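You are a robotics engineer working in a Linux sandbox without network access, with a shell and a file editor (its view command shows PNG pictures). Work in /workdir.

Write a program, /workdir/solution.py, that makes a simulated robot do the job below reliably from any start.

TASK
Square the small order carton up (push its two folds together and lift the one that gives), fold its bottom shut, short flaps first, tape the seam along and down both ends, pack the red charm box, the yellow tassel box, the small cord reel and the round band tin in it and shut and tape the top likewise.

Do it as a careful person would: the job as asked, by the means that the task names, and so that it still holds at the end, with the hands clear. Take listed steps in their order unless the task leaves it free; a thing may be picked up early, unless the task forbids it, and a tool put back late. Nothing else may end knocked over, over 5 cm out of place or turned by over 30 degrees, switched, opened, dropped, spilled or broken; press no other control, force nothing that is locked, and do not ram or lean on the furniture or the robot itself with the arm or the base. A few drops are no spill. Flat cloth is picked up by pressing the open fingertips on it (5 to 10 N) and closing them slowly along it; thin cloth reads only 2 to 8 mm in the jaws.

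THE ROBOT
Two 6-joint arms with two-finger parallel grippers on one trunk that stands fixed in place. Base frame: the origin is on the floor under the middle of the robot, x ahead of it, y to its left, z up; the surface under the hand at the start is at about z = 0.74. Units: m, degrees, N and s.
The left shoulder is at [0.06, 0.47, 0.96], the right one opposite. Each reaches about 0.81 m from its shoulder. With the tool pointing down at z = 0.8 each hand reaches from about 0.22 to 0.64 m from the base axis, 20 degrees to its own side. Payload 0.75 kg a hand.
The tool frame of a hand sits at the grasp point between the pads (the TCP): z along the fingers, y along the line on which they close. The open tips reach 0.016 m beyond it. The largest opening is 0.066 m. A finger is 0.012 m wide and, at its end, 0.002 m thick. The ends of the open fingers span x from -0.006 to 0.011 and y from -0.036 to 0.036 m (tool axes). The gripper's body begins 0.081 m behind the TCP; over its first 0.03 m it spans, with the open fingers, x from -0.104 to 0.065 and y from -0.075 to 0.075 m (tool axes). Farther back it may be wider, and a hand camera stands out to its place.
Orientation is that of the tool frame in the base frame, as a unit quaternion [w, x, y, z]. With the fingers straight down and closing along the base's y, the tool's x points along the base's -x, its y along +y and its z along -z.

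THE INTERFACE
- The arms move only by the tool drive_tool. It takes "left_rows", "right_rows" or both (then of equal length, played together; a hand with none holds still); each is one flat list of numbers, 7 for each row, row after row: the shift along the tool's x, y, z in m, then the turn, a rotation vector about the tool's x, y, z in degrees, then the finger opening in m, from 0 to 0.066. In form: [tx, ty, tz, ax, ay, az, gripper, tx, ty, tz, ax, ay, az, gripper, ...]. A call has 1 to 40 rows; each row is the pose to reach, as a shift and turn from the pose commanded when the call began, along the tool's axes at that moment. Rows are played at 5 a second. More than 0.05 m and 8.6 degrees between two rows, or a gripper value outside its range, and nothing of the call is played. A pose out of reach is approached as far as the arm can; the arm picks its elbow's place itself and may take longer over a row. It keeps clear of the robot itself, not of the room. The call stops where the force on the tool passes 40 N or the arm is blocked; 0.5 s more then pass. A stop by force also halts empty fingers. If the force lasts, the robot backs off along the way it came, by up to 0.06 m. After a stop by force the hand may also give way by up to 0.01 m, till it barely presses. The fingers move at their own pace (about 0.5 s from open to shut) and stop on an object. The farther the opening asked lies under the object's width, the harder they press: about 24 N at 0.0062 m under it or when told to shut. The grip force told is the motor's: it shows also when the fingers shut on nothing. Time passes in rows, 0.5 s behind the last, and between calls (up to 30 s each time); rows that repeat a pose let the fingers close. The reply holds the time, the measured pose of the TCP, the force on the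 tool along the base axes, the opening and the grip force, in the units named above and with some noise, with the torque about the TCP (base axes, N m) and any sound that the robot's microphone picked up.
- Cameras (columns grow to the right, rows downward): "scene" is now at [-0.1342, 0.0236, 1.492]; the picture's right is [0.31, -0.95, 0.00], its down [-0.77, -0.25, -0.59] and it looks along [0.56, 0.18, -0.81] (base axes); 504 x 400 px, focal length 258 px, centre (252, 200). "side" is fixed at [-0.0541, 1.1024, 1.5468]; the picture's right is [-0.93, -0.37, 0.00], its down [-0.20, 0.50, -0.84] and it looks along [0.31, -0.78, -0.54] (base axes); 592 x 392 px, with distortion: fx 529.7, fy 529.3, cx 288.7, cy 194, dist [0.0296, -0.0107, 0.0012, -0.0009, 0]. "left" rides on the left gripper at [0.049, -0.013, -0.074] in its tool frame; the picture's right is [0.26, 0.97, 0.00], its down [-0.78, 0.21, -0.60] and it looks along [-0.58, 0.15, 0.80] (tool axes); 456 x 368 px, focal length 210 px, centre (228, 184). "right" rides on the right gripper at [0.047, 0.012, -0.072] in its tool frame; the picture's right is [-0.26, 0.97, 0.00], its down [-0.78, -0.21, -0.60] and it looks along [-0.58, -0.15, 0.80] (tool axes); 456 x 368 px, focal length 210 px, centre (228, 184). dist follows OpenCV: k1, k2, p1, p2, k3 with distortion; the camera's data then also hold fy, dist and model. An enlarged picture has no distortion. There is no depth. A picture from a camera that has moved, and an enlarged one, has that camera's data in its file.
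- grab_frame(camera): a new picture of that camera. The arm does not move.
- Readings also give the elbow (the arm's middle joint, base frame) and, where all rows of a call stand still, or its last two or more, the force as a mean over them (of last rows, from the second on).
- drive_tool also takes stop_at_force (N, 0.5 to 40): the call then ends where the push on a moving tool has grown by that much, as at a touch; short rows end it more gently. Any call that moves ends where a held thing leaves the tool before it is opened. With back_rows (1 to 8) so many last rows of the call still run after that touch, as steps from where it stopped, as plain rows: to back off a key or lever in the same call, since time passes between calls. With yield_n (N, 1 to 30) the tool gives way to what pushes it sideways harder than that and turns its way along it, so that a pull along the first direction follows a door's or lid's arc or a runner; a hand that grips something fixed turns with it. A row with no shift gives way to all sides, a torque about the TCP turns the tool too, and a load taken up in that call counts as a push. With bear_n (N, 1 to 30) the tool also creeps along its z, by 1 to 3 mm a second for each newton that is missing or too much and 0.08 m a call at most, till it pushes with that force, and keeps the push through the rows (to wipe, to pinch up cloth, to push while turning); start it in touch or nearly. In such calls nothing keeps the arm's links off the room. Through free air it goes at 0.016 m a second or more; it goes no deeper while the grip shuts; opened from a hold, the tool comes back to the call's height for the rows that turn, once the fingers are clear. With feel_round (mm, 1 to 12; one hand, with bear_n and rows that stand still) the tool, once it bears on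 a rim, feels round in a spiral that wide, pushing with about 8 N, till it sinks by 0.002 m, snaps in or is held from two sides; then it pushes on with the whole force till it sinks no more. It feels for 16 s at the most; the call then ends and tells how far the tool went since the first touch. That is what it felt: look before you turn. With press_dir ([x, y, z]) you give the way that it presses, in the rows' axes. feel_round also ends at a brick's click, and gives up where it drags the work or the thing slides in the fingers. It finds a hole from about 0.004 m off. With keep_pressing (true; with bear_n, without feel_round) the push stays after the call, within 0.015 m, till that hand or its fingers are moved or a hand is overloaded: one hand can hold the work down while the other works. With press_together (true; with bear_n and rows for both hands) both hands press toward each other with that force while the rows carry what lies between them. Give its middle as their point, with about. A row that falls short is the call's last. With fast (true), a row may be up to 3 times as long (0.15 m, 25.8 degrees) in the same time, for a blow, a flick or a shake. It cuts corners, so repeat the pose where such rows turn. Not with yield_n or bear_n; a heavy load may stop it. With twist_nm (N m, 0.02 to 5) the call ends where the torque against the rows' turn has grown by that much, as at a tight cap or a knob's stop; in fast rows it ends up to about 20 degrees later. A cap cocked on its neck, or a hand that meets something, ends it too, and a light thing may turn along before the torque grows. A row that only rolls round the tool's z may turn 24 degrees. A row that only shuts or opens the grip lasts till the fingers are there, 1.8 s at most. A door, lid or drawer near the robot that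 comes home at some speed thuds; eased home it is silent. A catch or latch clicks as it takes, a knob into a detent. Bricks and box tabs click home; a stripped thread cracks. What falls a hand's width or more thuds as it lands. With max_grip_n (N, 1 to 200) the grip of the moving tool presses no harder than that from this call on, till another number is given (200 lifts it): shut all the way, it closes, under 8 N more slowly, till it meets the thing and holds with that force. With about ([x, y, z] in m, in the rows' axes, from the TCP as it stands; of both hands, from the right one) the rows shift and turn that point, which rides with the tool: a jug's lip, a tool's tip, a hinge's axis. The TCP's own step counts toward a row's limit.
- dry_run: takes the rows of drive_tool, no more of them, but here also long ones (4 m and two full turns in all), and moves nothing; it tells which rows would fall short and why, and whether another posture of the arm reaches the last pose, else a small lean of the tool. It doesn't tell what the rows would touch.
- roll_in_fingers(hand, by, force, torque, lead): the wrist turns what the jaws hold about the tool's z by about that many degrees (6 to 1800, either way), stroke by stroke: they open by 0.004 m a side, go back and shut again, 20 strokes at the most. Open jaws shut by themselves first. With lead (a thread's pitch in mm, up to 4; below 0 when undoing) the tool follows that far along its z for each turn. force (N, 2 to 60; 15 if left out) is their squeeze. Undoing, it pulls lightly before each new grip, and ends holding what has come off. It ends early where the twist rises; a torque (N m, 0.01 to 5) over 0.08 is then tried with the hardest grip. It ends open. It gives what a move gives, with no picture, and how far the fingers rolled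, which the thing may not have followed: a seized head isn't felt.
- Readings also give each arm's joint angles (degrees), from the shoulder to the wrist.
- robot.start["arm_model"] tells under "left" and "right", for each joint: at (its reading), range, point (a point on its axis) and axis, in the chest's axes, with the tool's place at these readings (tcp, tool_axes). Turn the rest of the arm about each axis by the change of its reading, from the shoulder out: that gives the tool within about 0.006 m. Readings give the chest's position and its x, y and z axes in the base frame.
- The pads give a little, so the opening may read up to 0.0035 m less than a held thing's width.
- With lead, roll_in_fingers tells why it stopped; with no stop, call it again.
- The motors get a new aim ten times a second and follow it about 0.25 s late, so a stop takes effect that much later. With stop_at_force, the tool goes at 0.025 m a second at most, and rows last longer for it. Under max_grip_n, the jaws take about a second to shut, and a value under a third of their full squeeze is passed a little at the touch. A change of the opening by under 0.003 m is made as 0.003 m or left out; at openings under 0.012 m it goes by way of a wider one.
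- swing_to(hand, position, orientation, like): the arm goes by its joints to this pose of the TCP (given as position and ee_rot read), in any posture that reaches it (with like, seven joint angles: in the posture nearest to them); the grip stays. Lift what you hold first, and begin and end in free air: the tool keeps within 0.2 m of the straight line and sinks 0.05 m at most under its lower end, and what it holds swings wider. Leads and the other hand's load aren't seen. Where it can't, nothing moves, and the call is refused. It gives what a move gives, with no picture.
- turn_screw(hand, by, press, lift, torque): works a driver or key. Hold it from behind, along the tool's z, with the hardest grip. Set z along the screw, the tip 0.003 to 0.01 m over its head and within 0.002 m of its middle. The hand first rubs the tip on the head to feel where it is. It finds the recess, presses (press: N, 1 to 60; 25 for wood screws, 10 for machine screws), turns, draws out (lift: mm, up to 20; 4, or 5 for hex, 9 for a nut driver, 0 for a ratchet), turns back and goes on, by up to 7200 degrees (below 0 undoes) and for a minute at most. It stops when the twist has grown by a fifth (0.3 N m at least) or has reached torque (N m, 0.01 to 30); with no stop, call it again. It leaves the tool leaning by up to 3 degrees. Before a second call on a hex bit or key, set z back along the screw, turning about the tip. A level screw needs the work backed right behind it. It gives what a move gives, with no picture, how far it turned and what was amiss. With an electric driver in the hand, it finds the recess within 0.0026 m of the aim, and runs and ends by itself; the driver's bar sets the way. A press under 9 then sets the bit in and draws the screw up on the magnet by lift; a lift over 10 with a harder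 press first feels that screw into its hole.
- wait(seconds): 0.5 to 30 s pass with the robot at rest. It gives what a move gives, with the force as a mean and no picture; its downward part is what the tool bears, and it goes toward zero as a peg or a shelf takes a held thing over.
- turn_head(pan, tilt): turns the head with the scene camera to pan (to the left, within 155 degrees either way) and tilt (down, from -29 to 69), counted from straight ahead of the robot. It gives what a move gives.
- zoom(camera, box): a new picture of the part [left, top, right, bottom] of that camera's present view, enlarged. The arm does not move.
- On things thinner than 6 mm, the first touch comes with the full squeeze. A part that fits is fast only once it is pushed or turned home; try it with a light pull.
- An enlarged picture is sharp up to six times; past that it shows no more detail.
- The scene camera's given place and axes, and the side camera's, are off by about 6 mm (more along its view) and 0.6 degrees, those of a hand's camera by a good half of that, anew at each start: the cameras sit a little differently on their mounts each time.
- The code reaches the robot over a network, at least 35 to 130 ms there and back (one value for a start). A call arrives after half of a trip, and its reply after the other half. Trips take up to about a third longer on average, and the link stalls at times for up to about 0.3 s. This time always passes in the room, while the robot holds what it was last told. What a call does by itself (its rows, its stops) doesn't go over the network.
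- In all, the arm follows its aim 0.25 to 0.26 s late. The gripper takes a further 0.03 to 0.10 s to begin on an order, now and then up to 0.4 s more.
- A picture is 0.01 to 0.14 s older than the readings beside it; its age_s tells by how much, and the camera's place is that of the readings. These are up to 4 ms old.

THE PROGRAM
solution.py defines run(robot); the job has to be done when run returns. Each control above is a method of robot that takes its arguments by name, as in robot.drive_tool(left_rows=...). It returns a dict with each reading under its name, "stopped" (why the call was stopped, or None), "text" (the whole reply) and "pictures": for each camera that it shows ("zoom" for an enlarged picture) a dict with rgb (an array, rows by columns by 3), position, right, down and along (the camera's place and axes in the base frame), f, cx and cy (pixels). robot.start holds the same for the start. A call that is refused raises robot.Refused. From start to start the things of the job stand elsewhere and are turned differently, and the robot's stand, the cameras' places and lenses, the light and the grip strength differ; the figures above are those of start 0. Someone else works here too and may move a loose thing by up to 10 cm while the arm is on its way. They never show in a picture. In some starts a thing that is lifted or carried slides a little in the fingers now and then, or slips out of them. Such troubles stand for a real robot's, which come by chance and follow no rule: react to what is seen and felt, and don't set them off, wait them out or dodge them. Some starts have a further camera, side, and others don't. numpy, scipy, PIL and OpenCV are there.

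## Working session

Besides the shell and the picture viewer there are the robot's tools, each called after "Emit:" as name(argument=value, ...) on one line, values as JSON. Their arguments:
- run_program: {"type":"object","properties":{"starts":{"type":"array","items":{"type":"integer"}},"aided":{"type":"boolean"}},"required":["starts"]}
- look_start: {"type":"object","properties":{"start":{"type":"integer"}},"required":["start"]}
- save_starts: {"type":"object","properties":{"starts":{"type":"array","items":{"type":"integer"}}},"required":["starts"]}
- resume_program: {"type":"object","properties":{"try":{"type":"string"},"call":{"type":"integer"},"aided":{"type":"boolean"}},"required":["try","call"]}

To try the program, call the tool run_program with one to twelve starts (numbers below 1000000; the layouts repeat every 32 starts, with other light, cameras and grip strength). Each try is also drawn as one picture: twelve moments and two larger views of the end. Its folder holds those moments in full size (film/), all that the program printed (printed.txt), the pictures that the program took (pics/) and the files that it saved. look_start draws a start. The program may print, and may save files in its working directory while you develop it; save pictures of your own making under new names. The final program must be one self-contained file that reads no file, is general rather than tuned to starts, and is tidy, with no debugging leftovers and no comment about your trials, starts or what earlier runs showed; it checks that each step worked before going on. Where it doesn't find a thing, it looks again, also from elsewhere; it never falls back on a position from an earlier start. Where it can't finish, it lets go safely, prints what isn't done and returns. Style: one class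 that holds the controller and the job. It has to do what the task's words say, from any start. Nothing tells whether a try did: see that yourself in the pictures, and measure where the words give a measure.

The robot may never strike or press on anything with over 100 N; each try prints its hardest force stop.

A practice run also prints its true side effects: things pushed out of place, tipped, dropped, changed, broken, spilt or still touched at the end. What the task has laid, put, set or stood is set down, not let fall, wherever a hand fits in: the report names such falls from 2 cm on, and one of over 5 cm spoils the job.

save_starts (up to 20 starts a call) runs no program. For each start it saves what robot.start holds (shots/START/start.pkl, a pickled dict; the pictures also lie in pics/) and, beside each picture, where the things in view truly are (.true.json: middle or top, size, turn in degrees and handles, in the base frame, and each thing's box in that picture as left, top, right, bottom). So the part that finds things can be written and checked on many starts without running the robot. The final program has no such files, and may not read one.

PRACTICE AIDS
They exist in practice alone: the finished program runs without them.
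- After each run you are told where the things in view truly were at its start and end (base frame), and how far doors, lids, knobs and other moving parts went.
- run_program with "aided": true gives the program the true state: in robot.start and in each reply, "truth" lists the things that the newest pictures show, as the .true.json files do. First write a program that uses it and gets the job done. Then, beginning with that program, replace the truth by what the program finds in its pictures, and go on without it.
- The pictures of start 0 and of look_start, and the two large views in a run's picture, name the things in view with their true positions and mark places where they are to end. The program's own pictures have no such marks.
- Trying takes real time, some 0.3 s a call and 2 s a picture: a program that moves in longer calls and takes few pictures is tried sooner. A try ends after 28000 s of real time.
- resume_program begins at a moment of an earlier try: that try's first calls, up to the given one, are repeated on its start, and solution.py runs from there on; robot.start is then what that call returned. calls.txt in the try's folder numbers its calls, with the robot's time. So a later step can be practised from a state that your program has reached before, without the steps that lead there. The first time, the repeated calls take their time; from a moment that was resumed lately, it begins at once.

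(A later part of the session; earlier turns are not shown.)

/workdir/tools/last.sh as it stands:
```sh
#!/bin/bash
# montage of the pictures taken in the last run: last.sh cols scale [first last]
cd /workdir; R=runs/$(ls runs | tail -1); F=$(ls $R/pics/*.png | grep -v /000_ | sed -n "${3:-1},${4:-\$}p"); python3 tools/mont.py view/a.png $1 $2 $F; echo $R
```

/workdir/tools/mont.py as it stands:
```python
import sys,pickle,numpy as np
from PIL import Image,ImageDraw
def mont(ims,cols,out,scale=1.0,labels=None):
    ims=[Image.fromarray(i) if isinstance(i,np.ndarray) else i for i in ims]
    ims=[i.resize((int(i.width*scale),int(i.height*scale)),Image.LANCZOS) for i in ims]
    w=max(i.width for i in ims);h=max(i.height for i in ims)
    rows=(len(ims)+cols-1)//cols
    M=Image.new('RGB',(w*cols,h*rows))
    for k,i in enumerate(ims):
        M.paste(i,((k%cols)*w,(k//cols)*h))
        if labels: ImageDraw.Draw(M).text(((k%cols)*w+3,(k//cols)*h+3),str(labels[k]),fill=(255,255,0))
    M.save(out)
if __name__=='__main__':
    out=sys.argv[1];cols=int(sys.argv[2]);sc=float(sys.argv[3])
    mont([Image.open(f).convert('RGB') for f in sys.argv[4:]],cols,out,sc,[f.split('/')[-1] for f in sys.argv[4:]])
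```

Emit:
run_program(starts=[0], aided=true)

```text
start 0: the program ran to its end; ended at 24 s after 18 calls; force stops 1, the hardest at 41 N; side effects: order carton back is still touched; order carton right is still touched; picture: runs/021_start0/film.png
truly, at the start (base frame, m): small order carton middle [0.432, 0.135, 0.742], turned -90.0 degrees; red charm box middle [0.384, 0.394, 0.758], turned -149.0 degrees; small order carton inside top [0.387, 0.135, 0.828], turned -90.0 degrees; yellow tassel box middle [0.562, 0.394, 0.756], turned 148.0 degrees; small cord reel middle [0.285, -0.196, 0.759], turned 19.0 degrees; round band tin middle [0.524, -0.213, 0.755], turned 101.0 degrees; small order carton left bottom flap middle [0.342, 0.17, 0.749], turned to 0.0 degrees (shut 90.0, open 0.0); small order carton left wall middle [0.432, 0.17, 0.749], turned to 2.0 degrees (shut 90.0, open 0.0); small order carton front bottom flap middle [0.338, 0.135, 0.742], turned to 0.0 degrees (shut 90.0, open 0.0); small order carton back bottom flap middle [0.338, -0.035, 0.752], turned to 0.0 degrees (shut 90.0, open 0.0); small order carton left top flap middle [0.522, 0.17, 0.749], turned to 0.0 degrees (shut 90.0, open 0.0); small order carton back wall middle [0.432, -0.035, 0.752], turned to 178.0 degrees (shut 90.0, open 0.0); small order carton front top flap middle [0.526, 0.135, 0.742], turned to 0.0 degrees (shut 90.0, open 0.0); small order carton back top flap middle [0.526, -0.035, 0.752], turned to 0.0 degrees (shut 90.0, open 0.0)
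truly, at the end (base frame, m): small order carton middle [0.437, 0.052, 0.805], turned -87.0 degrees; red charm box middle [0.384, 0.394, 0.758], turned -149.0 degrees; small order carton inside top [0.39, 0.096, 0.879], turned -87.0 degrees; yellow tassel box middle [0.562, 0.394, 0.756], turned 148.0 degrees; small cord reel middle [0.285, -0.196, 0.759], turned 19.0 degrees; round band tin middle [0.524, -0.213, 0.755], turned 101.0 degrees; small order carton back wall middle [0.443, -0.086, 0.904], turned to 178.0 degrees (shut 90.0, open 0.0); small order carton right bottom flap middle [0.355, -0.124, 0.917], turned to -0.0 degrees (shut 90.0, open 0.0); small order carton back bottom flap middle [0.349, -0.091, 0.904], turned to 0.0 degrees (shut 90.0, open 0.0); small order carton back top flap middle [0.537, -0.082, 0.904], turned to 0.0 degrees (shut 90.0, open 0.0); small order carton front bottom flap middle [0.343, 0.048, 0.805], turned to -0.0 degrees (shut 90.0, open 0.0); small order carton front top flap middle [0.53, 0.056, 0.805], turned to 0.1 degrees (shut 90.0, open 0.0); small order carton left wall middle [0.435, 0.085, 0.792], turned to 2.0 degrees (shut 90.0, open 0.0); red tape gun middle [0.461, -0.338, 0.769], turned 5.0 degrees; small order carton left bottom flap middle [0.345, 0.081, 0.792], turned to 0.0 degrees (shut 90.0, open 0.0); small order carton left top flap middle [0.525, 0.089, 0.792], turned to 0.0 degrees (shut 90.0, open 0.0)
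truly, parts that move: small order carton left bottom flap turns from 90 (shut) to 0 (open) degrees: 0 at the start, 0 to 0 on the way, 0 at the end; small order carton left wall turns from 90 (shut) to 0 (open) degrees: 2 at the start, 2 to 2 on the way, 2 at the end; small order carton front bottom flap turns from 90 (shut) to 0 (open) degrees: 0 at the start, 0 to 0 on the way, -0 at the end; small order carton back bottom flap turns from 90 (shut) to 0 (open) degrees: 0 at the start, 0 to 0 on the way, 0 at the end; small order carton left top flap turns from 90 (shut) to 0 (open) degrees: 0 at the start, 0 to 0 on the way, 0 at the end; small order carton back wall turns from 90 (shut) to 0 (open) degrees: 178 at the start, 178 to 178 on the way, 178 at the end; small order carton front top flap turns from 90 (shut) to 0 (open) degrees: 0 at the start, 0 to 0.1 on the way, 0.1 at the end; small order carton back top flap turns from 90 (shut) to 0 (open) degrees: 0 at the start, 0 to 0 on the way, 0 at the end
[4|10s] touch: L [0.435,0.276,0.76] e[0,0,0] r[0,0,0] F[-1,0,1] g50.0 R [0.432,-0.141,0.768] e[0,0,0] r[0,0,0] F[0,-1,2] g65.6 STOP row 9 (right hand): the force on the tool changed by as much as was asked; the comma
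[5|12s] in: L [0.429,0.264,0.76] e[13,35,-3] r[1,0,2] F[-2,17,2] g49.8 R [0.426,-0.126,0.768] e[20,-34,-5] r[-2,0,-3] F[-3,-18,2] g66.0
[7|15s] th22: L [0.429,0.261,0.76] e[14,44,-4] r[1,0,3] F[-4,20,2] g49.8 R [0.425,-0.127,0.82] e[20,-39,-20] r[-3,1,-3] F[1,-16,-1] g66.0
   dev [ -7.  -2. -12.] [-2.  8. -0.]
     bB0 fB0 lB0 rB-0 bT0 fT0 lT0 bW178 lW2 carton[0.432, 0.133, 0.757]y-90.0t7 gun[0.461, -0.338, 0.769]y5.0t0
[10|17s] th50: L [0.432,0.221,0.762] e[16,24,1] r[1,-1,3] F[-1,13,5] g50.0 R [0.421,-0.123,0.884] e[8,-18,-10] r[-1,1,-2] F[0,-7,1] g66.0
   dev [ -4.  -2. -14.] [7. 9. 3.]
     bB0 fB-0 lB0 rB-0 bT0 fT-0 lT0 bW178 lW2 carton[0.433, 0.098, 0.789]y-90.0t22 gun[0.461, -0.338, 0.769]y5.0t0
[12|20s] th88: L [0.436,0.162,0.764] e[0,0,0] r[0,0,0] F[-3,2,7] g50.8 R [0.423,-0.126,0.925] e[0,0,0] r[0,0,0] F[0,0,1] g66.0 STOP row 9 (left hand): the force on the tool passed its limit at 41 N (the readings are 
   dev [ 10. -14. -13.] [24. 41.  8.]
     bB0 fB-0 lB0 rB-0 bT0 fT0.1 lT0 bW178 lW2 carton[0.435, 0.049, 0.809]y-88.0t34 gun[0.461, -0.338, 0.769]y5.0t0
saved a at call 14
[15|22s] bear: L [0.436,0.162,0.764] e[0,0,0] r[0,0,0] F[-1,1,2] g50.2 R [0.431,-0.133,0.916] e[8,-6,-10] r[0,-1,0] F[0,-6,6] g66.0
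     bB0 fB-0 lB0 rB-0 bT0 fT0.1 lT0 bW178 lW2 carton[0.437, 0.048, 0.806]y-87.0t33 gun[0.461, -0.338, 0.769]y5.0t0
[17|24s] left off: L [0.407,0.286,0.951] e[-5,-2,-8] r[0,1,0] F[0,0,-2] g50.0 R [0.43,-0.13,0.914] e[6,-3,-11] r[1,-1,-1] F[-2,-3,5] g66.0
     bB0 fB-0 lB0 rB-0 bT0 fT0.1 lT0 bW178 lW2 carton[0.437, 0.052, 0.805]y-87.0t32 gun[0.461, -0.338, 0.769]y5.0t0
saved b at call 18
```

```bash
cd /workdir; tools/last.sh 4 0.9
```

```text
runs/021_start0
```

View /workdir/view/a.png

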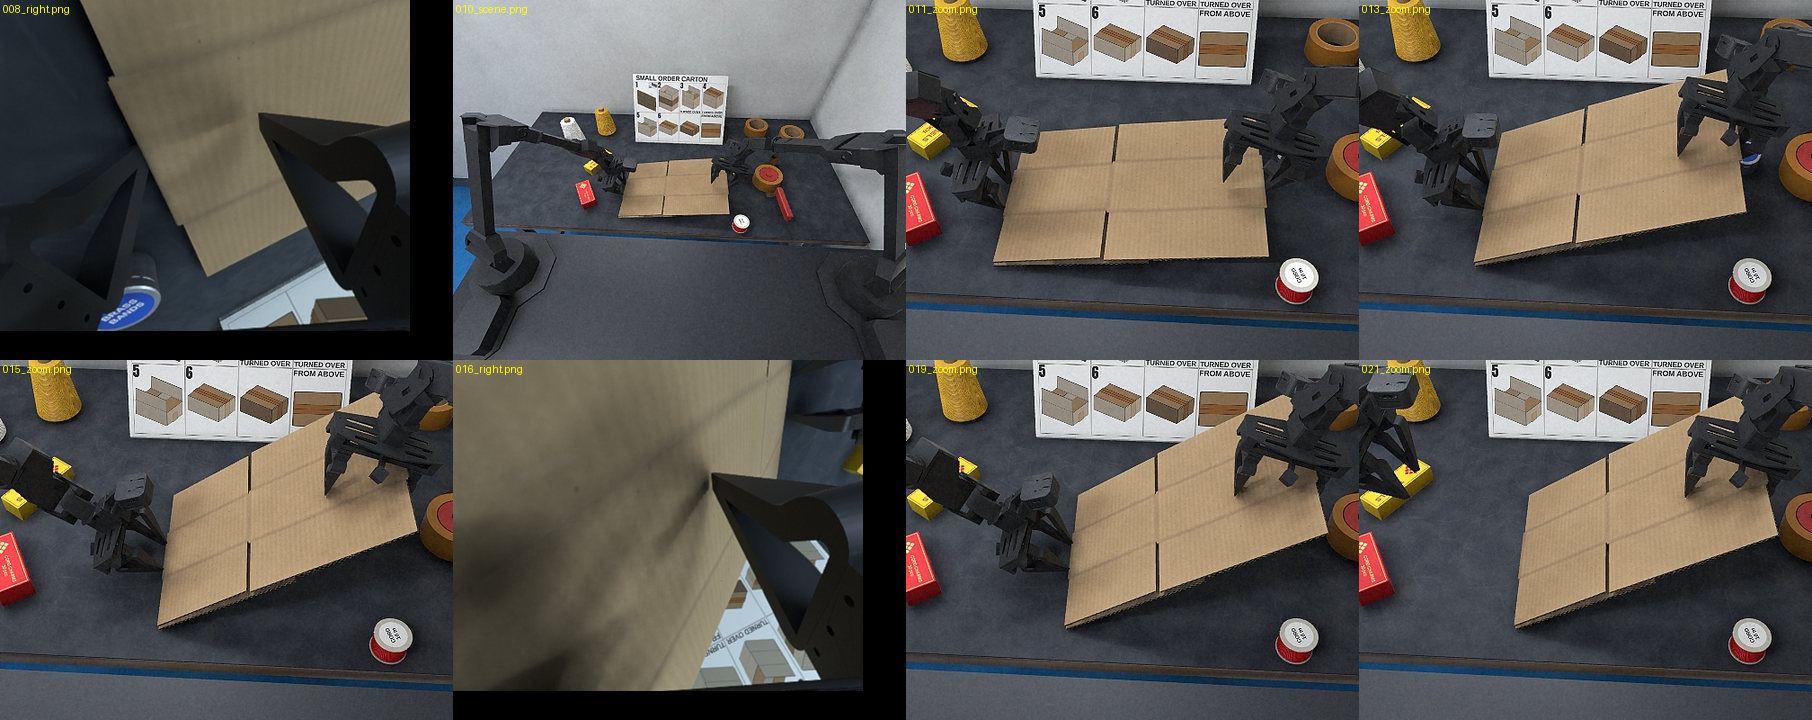

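```bash
cd /workdir; ls; cat dev/base.py; cat dev/devtools.py; cat mk.sh
```

```text
__pycache__
dev
mk.sh
pics
runs
shots
solution.py
start0
tools
view
import numpy as np, json, time, os, pickle
from scipy.spatial.transform import Rotation as Rot
import cv2

HANDS = ('left', 'right')
SIDE = {'left': 1.0, 'right': -1.0}
TABLE = 0.74
OPEN = 0.066
X, Y, Z = np.eye(3)


def vec(*a):
    return np.array(a, float)


def unit(v):
    v = np.asarray(v, float)
    return v / np.linalg.norm(v)


def turn(axis, deg):
    return Rot.from_rotvec(unit(axis) * np.radians(deg)).as_matrix()


def rotvec(R):
    return np.degrees(Rot.from_matrix(R).as_rotvec())


def frame(z, y):
    """Tool orientation with the fingers along z, closing as nearly along y as possible."""
    z = unit(z)
    y = unit(np.asarray(y, float) - z * (z @ y))
    return np.column_stack([np.cross(y, z), y, z])


DOWN = frame(-Z, Y)


def ik(hand, p, R, near=None):
    """Joint angles (degrees) of the elbow-up posture nearest to near; None when out of reach."""
    w = p - 0.2 * R[:, 2] - vec(0.06, 0.47 * SIDE[hand], 0.96)
    az = np.degrees(np.arctan2(w[1], w[0]))
    r = np.hypot(w[0], w[1]); d = np.hypot(r, w[2]); a, b = 0.3058, 0.3
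    if d >= a + b or d < 0.05:
        return None
    e = np.degrees(np.arccos((d * d - a * a - b * b) / (2 * a * b)))
    up = np.degrees(np.arctan2(r, w[2]) - np.arccos((a * a + d * d - b * b) / (2 * a * d)))
    F = turn(Z, az) @ turn(Y, up + e)
    M = F.T @ R
    q5 = np.degrees(np.arccos(np.clip(M[2, 2], -1, 1)))
    q4 = np.degrees(np.arctan2(M[1, 2], M[0, 2]))
    q40 = 0.0 if near is None else near[3]
    half_turns = np.round((q40 - q4) / 180)
    q4, q5 = q4 + 180 * half_turns, q5 * (-1) ** half_turns
    N = (turn(Z, q4) @ turn(Y, q5)).T @ M
    q6 = np.degrees(np.arctan2(N[1, 0], N[0, 0]))
    if near is not None:
        q6 += 360 * np.round((near[5] - q6) / 360)
    return vec(az, up - 11.3, e + 11.3, q4, q5, q6)


def fk(hand, q):
    """The tool's position and orientation at these joint angles."""
    A = turn(Z, q[0]) @ turn(Y, q[1] + 11.3)
    F = A @ turn(Y, q[2] - 11.3)
    R = F @ turn(Z, q[3]) @ turn(Y, q[4]) @ turn(Z, q[5])
    return vec(0.06, 0.47 * SIDE[hand], 0.96) + 0.3058 * A[:, 2] + 0.3 * F[:, 2] + 0.2 * R[:, 2], R


STIFF = vec(78, 500, 450, 30, 80, 25)


def loaded(hand, p, R, F, at=None):
    """The pose to command so that the soft arm rests at (p, R) while it pushes with force F."""
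    q = ik(hand, p, R)
    if q is None:
        return p, R
    at = p if at is None else at
    local = R.T @ (at - p)
    p0, R0 = fk(hand, q)
    torque = []
    for d in np.eye(6):
        p1, R1 = fk(hand, q + 0.1 * d)
        torque.append((p1 + R1 @ local - p0 - R0 @ local) @ F / np.radians(0.1))
    return fk(hand, q + np.degrees(np.array(torque) / STIFF))


class Base:
    def __init__(self, robot):
        self.robot = robot
        self.now = robot.start
        self.calls = 0
        self.cmd = {h: self.pose(h) for h in HANDS}
        self.gap = {h: min(OPEN, max(0.0, self.now[h + '_finger_gap'])) for h in HANDS}

    def call(self, name, **kw):
        r = getattr(self.robot, name)(**kw)
        self.calls += 1
        if 'left_position' in r:
            self.now = r
        return r

    def pose(self, hand):
        w, x, y, z = self.now[hand + '_ee_rot']
        return np.array(self.now[hand + '_position'], float), Rot.from_quat([x, y, z, w]).as_matrix()

    def force(self, hand):
        return np.array(self.now[hand + '_force'], float)

    def play(self, tracks, **kw):
        """Plays rows given as absolute (position, orientation, opening); returns why it stopped."""
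        n = max(len(t) for t in tracks.values())
        for i in range(0, n, 40):
            args, last = dict(kw), {}
            for h, t in tracks.items():
                p0, R0 = self.cmd[h]
                rows = []
                for k in range(i, min(i + 40, n)):
                    p, R, g = last[h] = t[min(k, len(t) - 1)]
                    rows += [*(R0.T @ (p - p0)), *rotvec(R0.T @ R), min(OPEN, max(0.0, g))]
                args[h + '_rows'] = [round(float(v), 5) for v in rows]
            r = self.call('drive_tool', **args)
            for h, (p, R, g) in last.items():
                self.cmd[h], self.gap[h] = (p, R), g
                if r['stopped'] or h + ' hand out of reach' in r['text']:
                    self.cmd[h] = self.pose(h)
            if r['stopped']:
                return r['stopped']
        return None

    def go(self, step=0.035, deg=7.0, hold=0, left=None, right=None, **kw):
        """Moves through waypoints (position, orientation[, opening]); None keeps a part as it is."""
        ways = {h: ([w] if isinstance(w, tuple) else list(w)) for h, w in (('left', left), ('right', right)) if w is not None}
        at = {h: (*self.cmd[h], self.gap[h]) for h in ways}
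        tracks = {h: [] for h in ways}
        for k in range(max(len(w) for w in ways.values())):
            to = {}
            for h, w in ways.items():
                w = (*w[min(k, len(w) - 1)], None)[:3]
                to[h] = tuple(b if a is None else a for a, b in zip(w, at[h]))
            n = max(max(np.linalg.norm(to[h][0] - at[h][0]) / step,
                        np.linalg.norm(rotvec(at[h][1].T @ to[h][1])) / deg) for h in ways)
            n = max(1, int(np.ceil(n - 1e-6)))
            for h in ways:
                rv = np.radians(rotvec(at[h][1].T @ to[h][1]))
                for s in np.arange(1, n + 1) / n:
                    tracks[h].append((at[h][0] + s * (to[h][0] - at[h][0]),
                                      at[h][1] @ Rot.from_rotvec(s * rv).as_matrix(), to[h][2]))
            at = to
        for h in ways:
            tracks[h] += [tracks[h][-1]] * hold
        return self.play(tracks, **kw)

    def swing(self, hand, p, R, like=None):
        q = ik(hand, p, R) if like is None else like
        m = -SIDE[hand]
        x, y, z, w = Rot.from_matrix(R).as_quat()
        self.call('swing_to', hand=hand, position=[float(v) for v in p], orientation=[float(v) for v in (w, x, y, z)],
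                  like=[float(v) for v in (m * q[0], q[1], 0, q[2], m * q[3], q[4], m * q[5])])
        self.cmd[hand] = self.pose(hand) if self.now['stopped'] else (p, R)
        return self.now['stopped']

    def joints(self, hand):
        q, m = self.now[hand + '_joint angles'], -SIDE[hand]
        return vec(m * q[0], q[1], q[3], m * q[4], q[5], m * q[6])

    def glide(self, deg=7.0, **goals):
        """Moves the arms by their joints through postures."""
        tracks = {}
        for h, qs in goals.items():
            q0 = ik(h, *self.cmd[h], self.joints(h))
            tracks[h] = []
            for q1 in qs:
                n = 1
                while True:
                    way = [fk(h, q0 + (q1 - q0) * s) for s in np.arange(n + 1) / n]
                    if np.abs(q1 - q0).max() / n < 10 and all(np.linalg.norm(a[0] - b[0]) < 0.04 and np.linalg.norm(rotvec(a[1].T @ b[1])) < deg for a, b in zip(way, way[1:])):
                        break
                    n += 1
                tracks[h] += [(*w, self.gap[h]) for w in way[1:]]
                q0 = q1
        return self.play(tracks)

    def settle(self, targets, tol=0.0015, tries=3):
        """Corrects the commands till the measured poses meet the targets."""
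        for _ in range(tries):
            moves = {}
            for h, (p, R) in targets.items():
                q, S = self.pose(h)
                if np.linalg.norm(p - q) > tol or np.linalg.norm(rotvec(R @ S.T)) > 1.0:
                    moves[h] = (self.cmd[h][0] + p - q, R @ S.T @ self.cmd[h][1])
            if not moves:
                return
            self.go(**moves)

    def grab(self, cam):
        r = self.call('grab_frame', camera=cam)
        self.note(r)
        return r['pictures'][cam]

    def zoom(self, cam, box):
        r = self.call('zoom', camera=cam, box=[int(round(v)) for v in box])
        self.note(r)
        return r['pictures']['zoom']

    def note(self, r):
        pass


def project(pic, P):
    d = np.asarray(P, float) - pic['position']
    z = d @ pic['along']
    return np.stack([pic['cx'] + pic['f'] * (d @ pic['right']) / z, pic['cy'] + pic['f'] * (d @ pic['down']) / z], -1)

class Dev(Base):
    def __init__(self, robot):
        super().__init__(robot)
        self.T = {}
        self.views = dict(robot.start.get('pictures') or {})
        self.note(robot.start)
        self.t0 = time.time()

    def call(self, name, **kw):
        r = super().call(name, **kw)
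        for l in r['text'].split('\n'):
            if name in ('drive_tool', 'swing_to') and not r.get('stopped') and not any(l.startswith(k) for k in ('t:', 'left_', 'right_', 'chest', 'head', 'left joints', 'right joints', 'stops so far')): print('   TEXT', self.calls, l[:200])
        return r

    def note(self, r):
        self.seen = {t['name'].replace('small order carton ', ''): t for t in r.get('truth') or []}
        self.T.update(self.seen)

    def st(self, tag, hands=HANDS):
        with open('/workdir/dev/stiff.log', 'a') as f:
            for h in hands:
                q = ik(h, *self.cmd[h], self.joints(h))
                if q is not None and not self.now.get('stopped'):
                    f.write(json.dumps([h, q.tolist(), self.joints(h).tolist(), self.now[h + '_force'], self.now[h + '_moment']]) + '\n')
        s = f'[{self.calls}|{self.now["t"]:.0f}s] {tag}:'
        for h in hands:
            p, R = self.pose(h)
            s += f' {h[0].upper()} {np.round(p,3).tolist()} e{np.round((p-self.cmd[h][0])*1000).astype(int).tolist()} r{np.round(rotvec(R@self.cmd[h][1].T)).astype(int).tolist()} F{np.round(self.force(h)).astype(int).tolist()} g{self.now[h+"_finger_gap"]*1000:.1f}'
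        if self.now.get('stopped'): s += ' STOP ' + str(self.now['stopped'])[11:95]
        for l in self.now['text'].split('\n'):
            if 'sound' in l.lower() or 'heard' in l.lower(): s += ' ' + l
        print(s.replace(', ', ','))

    def angles(self):
        a = ' '.join(n[0] + n.split()[1][0].upper() + '%.4g' % t['now'] for n, t in sorted(self.seen.items(), key=lambda e: e[0].split()[1:] + [e[0]]) if 'now' in t and len(n.split()) > 1)
        b = ' '.join(f"{n.split()[-1]}{t.get('centre', t.get('top'))}y{t.get('yaw')}t{t.get('tilt')}" for n, t in self.seen.items() if n in ('small order carton', 'red tape gun'))
        print('    ', a, b)

    def peek(self, cam, P, half):
        if cam not in self.views: self.views[cam] = self.grab(cam)
        p = self.views[cam]
        u, v = project(p, P)
        h = half * p['f'] / ((np.asarray(P) - p['position']) @ p['along'])
        H, W = p['rgb'].shape[:2]
        k = H / W
        h = min(h, W / 2)
        u = np.clip(u, h, W - h); v = np.clip(v, h * k, H - h * k)
        return self.zoom(cam, [u - h, v - h * k, u + h, v + h * k])

    def save(self, name):
        pickle.dump({k: v for k, v in self.__dict__.items() if k not in ('robot', 'now')}, open(f'/tmp/state_{name}.pkl', 'wb'))
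        print('saved', name, 'at call', self.calls)

    def load(self, name):
        self.__dict__.update(pickle.load(open(f'/tmp/state_{name}.pkl', 'rb')))
#!/bin/bash
cd /workdir; cat dev/base.py dev/devtools.py "$@" > solution.py; python3 -m py_compile solution.py
```

```bash
cd /workdir; cat dev/e7.py; echo ------; cat dev/e8.py; echo -----; cat shots/0/pics/000_scene.true.json | head -150
```

```text
def sin(a): return np.sin(np.radians(a))
def cos(a): return np.cos(np.radians(a))
def run(robot):
    j = Dev(robot)
    j.call('turn_head', pan=3, tilt=50); j.views={}
    x0,yl,yr=.432,.255,-.155
    def look():
        j.peek('scene',[.4,.03,.85],.33); j.angles()
    def tool(h,tip,t,F=np.zeros(3)):
        s=SIDE[h]; R=turn(X,-s*t)@frame(-Z,X*s)
        return (*loaded(h,tip-.016*R[:,2],R,F,tip),.05)
    def tip(h): p,R=j.pose(h); return p+.016*R[:,2]
    a={'left':vec(x0,yl+.018,.76),'right':vec(x0,yr-.018,.76)}
    T={'left':16,'right':-8}
    j.go(**{h:tool(h,a[h]+Z*.08,T[h]) for h in HANDS})
    j.go(**{h:tool(h,a[h],T[h]) for h in HANDS})
    for h in HANDS:
        j.go(step=.004,stop_at_force=3,**{h:(j.cmd[h][0]-Z*.04,None)})
        a[h][2]=tip(h)[2]
    a['left'][1]=yl+.006; a['right'][1]=yr-.006
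    j.go(step=.008,hold=1,**{h:tool(h,a[h],T[h],F=vec(0,-SIDE[h]*20,-3)) for h in HANDS}); j.st('in')
    a={h:vec(x0,tip(h)[1],a[h][2]) for h in HANDS}
    def shift(th): return vec(-.04,-.125,0)*min(1,(1-cos(th))/(1-cos(80)))
    def corner(th,sh=None): return a['right']+vec(0,.17*(1-cos(th)),.17*sin(th))+shift(sh or th)
    def push(th):
        d=unit(vec(0,.24+.17*cos(th),-.17*sin(th))); return d*min(20,3.6/(sin(th)*d[1]+cos(th)*d[2]))
    def arc(ths):
        j.go(step=.012,hold=1,right=[tool('right',corner(th)+Z*.002,-8,push(th)) for th in ths],
             left=[tool('left',a['left']+shift(th),np.interp(th,[25,80],[16,40]),vec(0,-push(th)[1]-1,-3)) for th in ths])
        th=ths[-1]; j.st('th%d'%th); print('   dev',np.round((tip('right')-corner(th))*1000),np.round((tip('left')-a['left']-shift(th))*1000)); look()
    arc([6,12,17,22]); arc([30,40,50,60,70,80])
    j.save('a')
    L=a['left']+shift(80)
    wall=lambda th,r,out: L+vec(0,-r*cos(th)+out*sin(th),r*sin(th)+out*cos(th))
    j.go(step=.015,right=tool('right',corner(66,80),-8),left=tool('left',L+vec(0,.006,.003),40)); j.st('eased'); look()
    j.go(step=.02,left=[tool('left',wall(70,.05,.012),52),tool('left',wall(70,.07,.006),68)])
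    for th in (80,92,102):
        F=vec(0,8,-2)
        j.go(step=.01,hold=1,right=tool('right',corner(th,80),-8,F),left=tool('left',wall(th,.07,-.003),68,vec(0,-8,0)))
        j.st('th%d'%th); print('   dev',np.round((tip('right')-corner(th,80))*1000),np.round((tip('left')-wall(th,.07,0))*1000)); look()
    j.go(step=.015,right=[tool('right',corner(88,80),-8),tool('right',corner(88,80)-Y*.03,-8)],left=[tool('left',wall(90,.07,0),68),tool('left',wall(90,.08,.02),68)]); j.st('free'); look()
    j.call('wait',seconds=5); look()
    j.save('b')
------

def sin(a): return np.sin(np.radians(a))
def cos(a): return np.cos(np.radians(a))
def run(robot):
    j = Dev(robot); j.load('a')
    def look():
        j.peek('scene',[.4,.03,.85],.33); j.angles()
    def tool(h,tip,t,F=np.zeros(3)):
        s=SIDE[h]; R=turn(X,-s*t)@frame(-Z,X*s)
        return (*loaded(h,tip-.016*R[:,2],R,F,tip),.05)
    def tip(h): p,R=j.pose(h); return p+.016*R[:,2]
    c80=tip('right')
    def corner(th): return c80+vec(0,.17*(cos(80)-cos(th)),.17*(sin(th)-sin(80)))
    j.st('start')
    for k in range(3):
        j.call('wait',seconds=(2,8,20)[k]); j.st('wait'); 
    look()
    for th in (70,60,50,40,30,24):
        j.go(step=.01,hold=2,right=tool('right',corner(th)-Z*.006,-8)); j.st('th%d'%th); look()
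-----
{"time_s": 0.0, "things": [{"name": "small order carton", "centre": [0.432, 0.135, 0.742], "size": [0.24, 0.101, 0.004], "yaw": -90.0, "tilt": 0, "foot_top_z": [0.74, 0.743]}, {"name": "red charm box", "centre": [0.384, 0.394, 0.758], "size": [0.11, 0.052, 0.036], "yaw": -149.0, "tilt": 0, "foot_top_z": [0.74, 0.776], "box": [190, 165, 208, 196]}, {"name": "small order carton inside", "top": [0.387, 0.135, 0.828], "size": [0.228, 0.158], "yaw": -90.0}, {"name": "yellow tassel box", "centre": [0.562, 0.394, 0.756], "size": [0.125, 0.045, 0.032], "yaw": 148.0, "tilt": 0, "foot_top_z": [0.74, 0.772], "box": [201, 137, 233, 161]}, {"name": "small cord reel", "centre": [0.285, -0.196, 0.759], "size": [0.054, 0.054, 0.038], "yaw": 19.0, "tilt": 0, "foot_top_z": [0.74, 0.778], "box": [350, 239, 372, 260]}, {"name": "round band tin", "centre": [0.524, -0.213, 0.755], "size": [0.054, 0.054, 0.03], "yaw": 101.0, "tilt": 0, "foot_top_z": [0.74, 0.77], "box": [362, 184, 380, 200]}, {"name": "small order carton left bottom flap", "centre": [0.342, 0.17, 0.749], "handles": [[0.307, 0.143, 0.75]], "moves": "turns", "axis": [0.0, -1.0, 0.03], "pivot": [0.385, 0.17, 0.749], "now": 0.0, "shut_open": [90.0, 0.0], "box": [227, 191, 279, 222]}, {"name": "small order carton left wall", "centre": [0.432, 0.17, 0.749], "moves": "turns", "axis": [-1.0, 0.0, 0.0], "pivot": [0.432, 0.085, 0.75], "now": 2.0, "shut_open": [90.0, 0.0], "box": [234, 173, 286, 202]}, {"name": "small order carton front bottom flap", "centre": [0.338, 0.135, 0.742], "handles": [[0.303, 0.174, 0.742]], "moves": "turns", "axis": [0.0, 1.0, 0.0], "pivot": [0.381, 0.135, 0.742], "now": 0.0, "shut_open": [90.0, 0.0], "box": [226, 204, 293, 230]}, {"name": "small order carton back bottom flap", "centre": [0.338, -0.035,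 0.752], "handles": [[0.303, -0.074, 0.752]], "moves": "turns", "axis": [0.0, -1.0, 0.0], "pivot": [0.381, -0.035, 0.752], "now": 0.0, "shut_open": [90.0, 0.0], "box": [274, 203, 349, 243]}, {"name": "small order carton left top flap", "centre": [0.522, 0.17, 0.749], "handles": [[0.557, 0.17, 0.749]], "moves": "turns", "axis": [0.0, 1.0, -0.03], "pivot": [0.479, 0.17, 0.749], "now": 0.0, "shut_open": [90.0, 0.0], "box": [244, 157, 291, 182]}, {"name": "small order carton back wall", "centre": [0.432, -0.035, 0.752], "moves": "turns", "axis": [-1.0, 0.0, 0.0], "pivot": [0.432, -0.155, 0.75], "now": 178.0, "shut_open": [90.0, 0.0], "box": [279, 181, 353, 221]}, {"name": "small order carton front top flap", "centre": [0.526, 0.135, 0.742], "handles": [[0.561, 0.135, 0.742]], "moves": "turns", "axis": [0.0, -1.0, 0.0], "pivot": [0.483, 0.135, 0.742], "now": 0.0, "shut_open": [90.0, 0.0]}, {"name": "small order carton back top flap", "centre": [0.526, -0.035, 0.752], "handles": [[0.561, -0.035, 0.752]], "moves": "turns", "axis": [0.0, 1.0, 0.0], "pivot": [0.483, -0.035, 0.752], "now": 0.0, "shut_open": [90.0, 0.0], "box": [288, 165, 354, 197]}]}
```

```bash
cd /workdir; ls runs; cut -c1-260 runs/019_start0/printed.txt; echo; cut -c1-260 runs/020_start0/printed.txt; cat tools/last.sh tools/out.sh
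```

```text
003_start1
004_start1
005_start0
006_start0
007_start0
008_start0
009_start0
010_start0
011_start0
012_start0
013_start0
014_start0
015_start0
016_start0
017_start0
018_start0
019_start0
020_start0
021_start0
[6|13s] in: L [0.427,0.265,0.761] e[14,44,-4] r[2,0,3] F[-4,23,3] g50.0 R [0.427,-0.158,0.758] e[30,-52,-1] r[-4,0,-7] F[-1,-22,6] g49.6
[7|16s] th22: L [0.423,0.255,0.76] e[11,38,-4] r[1,1,3] F[-5,18,3] g50.0 R [0.425,-0.158,0.81] e[26,-45,-13] r[-4,1,-7] F[1,-14,1] g50.2
   dev [ -4.  -2. -10.] [-6.  1. -0.]
     bB0 fB0 lB0 rB-0 bT0 fT0.1 lT0 bW160.2 lW19.8 carton[0.427, 0.127, 0.742]y-90.0t0 gun[0.461, -0.338, 0.769]y5.0t0
[10|20s] th80: L [0.404,0.155,0.763] e[19,17,6] r[0,-1,2] F[0,9,9] g49.8 R [0.392,-0.142,0.92] e[8,-10,-5] r[-1,1,-1] F[1,-2,3] g50.2
   dev [-0. -0. -5.] [12.  9.  6.]
     bB0 fB0.1 lB0 rB-0 bT0 fT0.1 lT0 bW100.4 lW79.6 rW79.6 carton[0.4, 0.021, 0.744]y-92.0t1
saved a at call 11
[12|21s] eased: L [0.401,0.154,0.763] e[9,2,3] r[0,0,1] F[4,-1,4] g49.2 R [0.392,-0.184,0.906] e[0,-2,-7] r[-1,1,-1] F[3,2,0] g50.0
     bB0 fB0.2 lB0 rB-0 bT0 fT0.5 lT0 bW116 lW64 rW64 carton[0.398, 0.02, 0.744]y-92.0t1
[15|25s] th80: L [0.382,0.124,0.822] e[0,1,1] r[0,0,0] F[-1,-1,0] g50.0 R [0.377,-0.125,0.924] e[-1,-2,1] r[-1,0,0] F[-2,-2,-1] g50.0
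   dev [-16.  17.  -0.] [-10. -15.   3.]
     bB0 fB0.3 lB0 rB1.2 bT0 fT0.7 lT0 bW156.5 lW23.5 carton[0.394, 0.033, 0.742]y-89.0t1 gun[0.461, -0.338, 0.769]y5.0t0
[17|27s] th92: L [0.381,0.138,0.819] e[-1,1,-5] r[1,1,0] F[2,-1,-2] g50.0 R [0.376,-0.09,0.927] e[0,-2,1] r[0,0,0] F[-2,-3,-1] g50.0
   dev [-16.  17.   0.] [-11. -14.  -2.]
     bB0 fB0.3 lB0 rB1.2 bT0 fT0.7 lT0 bW156.5 lW23.5 carton[0.394, 0.033, 0.742]y-89.0t1 gun[0.461, -0.338, 0.769]y5.0t0
[19|29s] th102: L [0.382,0.149,0.817] e[-1,0,-5] r[0,1,0] F[1,-1,-2] g50.0 R [0.375,-0.06,0.924] e[1,-2,2] r[0,0,0] F[-2,-3,-1] g50.0
   dev [-17.  17.   1.] [-11. -16.  -2.]
     bB0 fB0.3 lB0 rB1.2 bT0 fT0.7 lT0 bW156.5 lW23.5 carton[0.394, 0.033, 0.742]y-89.0t1 gun[0.461, -0.338, 0.769]y5.0t0
[21|31s] free: L [0.391,0.171,0.824] e[-1,0,-7] r[0,1,0] F[1,0,-2] g50.0 R [0.392,-0.147,0.92] e[0,1,-7] r[-1,1,0] F[3,2,0] g50.0
     bB0 fB0.3 lB0 rB1.2 bT0 fT0.7 lT0 bW156.5 lW23.5 carton[0.394, 0.033, 0.742]y-89.0t1 gun[0.461, -0.338, 0.769]y5.0t0
     bB0 fB0.3 lB0 rB1.2 bT0 fT0.7 lT0 bW156.5 lW23.5 carton[0.394, 0.033, 0.742]y-89.0t1 gun[0.461, -0.338, 0.769]y5.0t0
saved b at call 24

[11|20s] start: L [0.404,0.155,0.763] e[19,17,6] r[0,-1,2] F[0,9,9] g49.8 R [0.392,-0.142,0.92] e[8,-10,-5] r[-1,1,-1] F[2,-1,2] g50.2
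[12|22s] wait: L [0.402,0.154,0.763] e[18,16,6] r[0,-1,2] F[2,6,7] g49.4 R [0.391,-0.14,0.92] e[7,-8,-4] r[-1,1,-1] F[2,-2,0] g50.0
[13|31s] wait: L [0.402,0.152,0.763] e[17,14,6] r[0,-1,2] F[2,7,11] g49.6 R [0.389,-0.138,0.921] e[4,-6,-3] r[-1,1,-1] F[1,-1,0] g50.0
[14|52s] wait: L [0.401,0.151,0.763] e[17,13,6] r[0,-1,2] F[2,9,9] g49.6 R [0.388,-0.137,0.923] e[4,-5,-2] r[-1,0,-1] F[0,-1,0] g50.0
     bB0 fB0.1 lB0 rB-0 bT0 fT0.1 lT0 bW97.6 lW82.4 rW82.4 carton[0.397, 0.017, 0.745]y-92.0t1
[16|54s] th70: L [0.401,0.151,0.763] e[16,13,6] r[0,-1,2] F[3,7,8] g49.4 R [0.396,-0.176,0.91] e[4,-5,4] r[-1,0,-1] F[0,-2,6] g49.6
     bB0 fB0.2 lB0 rB-0 bT0 fT3.2 lT0 bW111.8 lW68.2 rW68.2 carton[0.396, 0.017, 0.745]y-92.0t3
[18|55s] th60: L [0.401,0.151,0.763] e[16,13,6] r[0,-1,2] F[2,5,8] g49.4 R [0.394,-0.202,0.896] e[2,-5,2] r[-1,1,-2] F[-1,-3,7] g49.2
     bB0 fB0.2 lB0 rB-0 bT0 fT3 lT0 bW122.6 lW57.4 rW57.4 carton[0.396, 0.017, 0.744]y-92.0t3
[20|57s] th50: L [0.401,0.151,0.763] e[16,13,6] r[0,-1,2] F[3,6,10] g49.6 R [0.393,-0.228,0.875] e[1,-6,-1] r[-1,1,-2] F[2,-1,3] g49.6
     bB0 fB0.2 lB0 rB-0 bT0 fT2.6 lT0 bW133.8 lW46.2 carton[0.397, 0.017, 0.744]y-92.0t3 gun[0.461, -0.338, 0.769]y5.0t0
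[22|59s] th40: L [0.401,0.151,0.763] e[16,13,6] r[0,-1,2] F[1,6,10] g49.6 R [0.393,-0.246,0.855] e[1,-3,-1] r[-1,1,-1] F[1,0,2] g49.8
     bB0 fB0.2 lB0 rB-0 bT0 fT2.2 lT-0.2 bW142.8 lW37.2 carton[0.398, 0.018, 0.744]y-91.0t2 gun[0.461, -0.338, 0.769]y5.0t0
[24|61s] th30: L [0.395,0.145,0.763] e[11,7,6] r[0,-1,1] F[1,4,8] g49.6 R [0.394,-0.261,0.837] e[2,-2,6] r[0,0,-1] F[1,0,2] g50.0
     bB0 fB0.2 lB0 rB1 bT0 fT1.2 lT-0.2 bW149.2 lW30.8 carton[0.396, 0.012, 0.742]y-90.0t0 gun[0.461, -0.338, 0.769]y5.0t0
[26|62s] th24: L [0.395,0.145,0.763] e[11,7,6] r[0,-1,1] F[1,3,7] g49.6 R [0.394,-0.269,0.823] e[2,-1,7] r[0,0,-1] F[0,-1,5] g49.8
     bB-4.5 fB0.2 lB0 rB6 bT0 fT1.2 lT-0.2 bW154.8 lW25.2 carton[0.395, 0.013, 0.742]y-90.0t1 gun[0.461, -0.338, 0.769]y5.0t0
#!/bin/bash
# montage of the pictures taken in the last run: last.sh cols scale [first last]
cd /workdir; R=runs/$(ls runs | tail -1); F=$(ls $R/pics/*.png | grep -v /000_ | sed -n "${3:-1},${4:-\$}p"); python3 tools/mont.py view/a.png $1 $2 $F; echo $R
#!/bin/bash
cd /workdir; R=runs/$(ls runs | tail -1); sed -n "${1:-1},${2:-\$}p" $R/printed.txt | sed 's/ gun\[.*//' | cut -c1-${3:-210}
```

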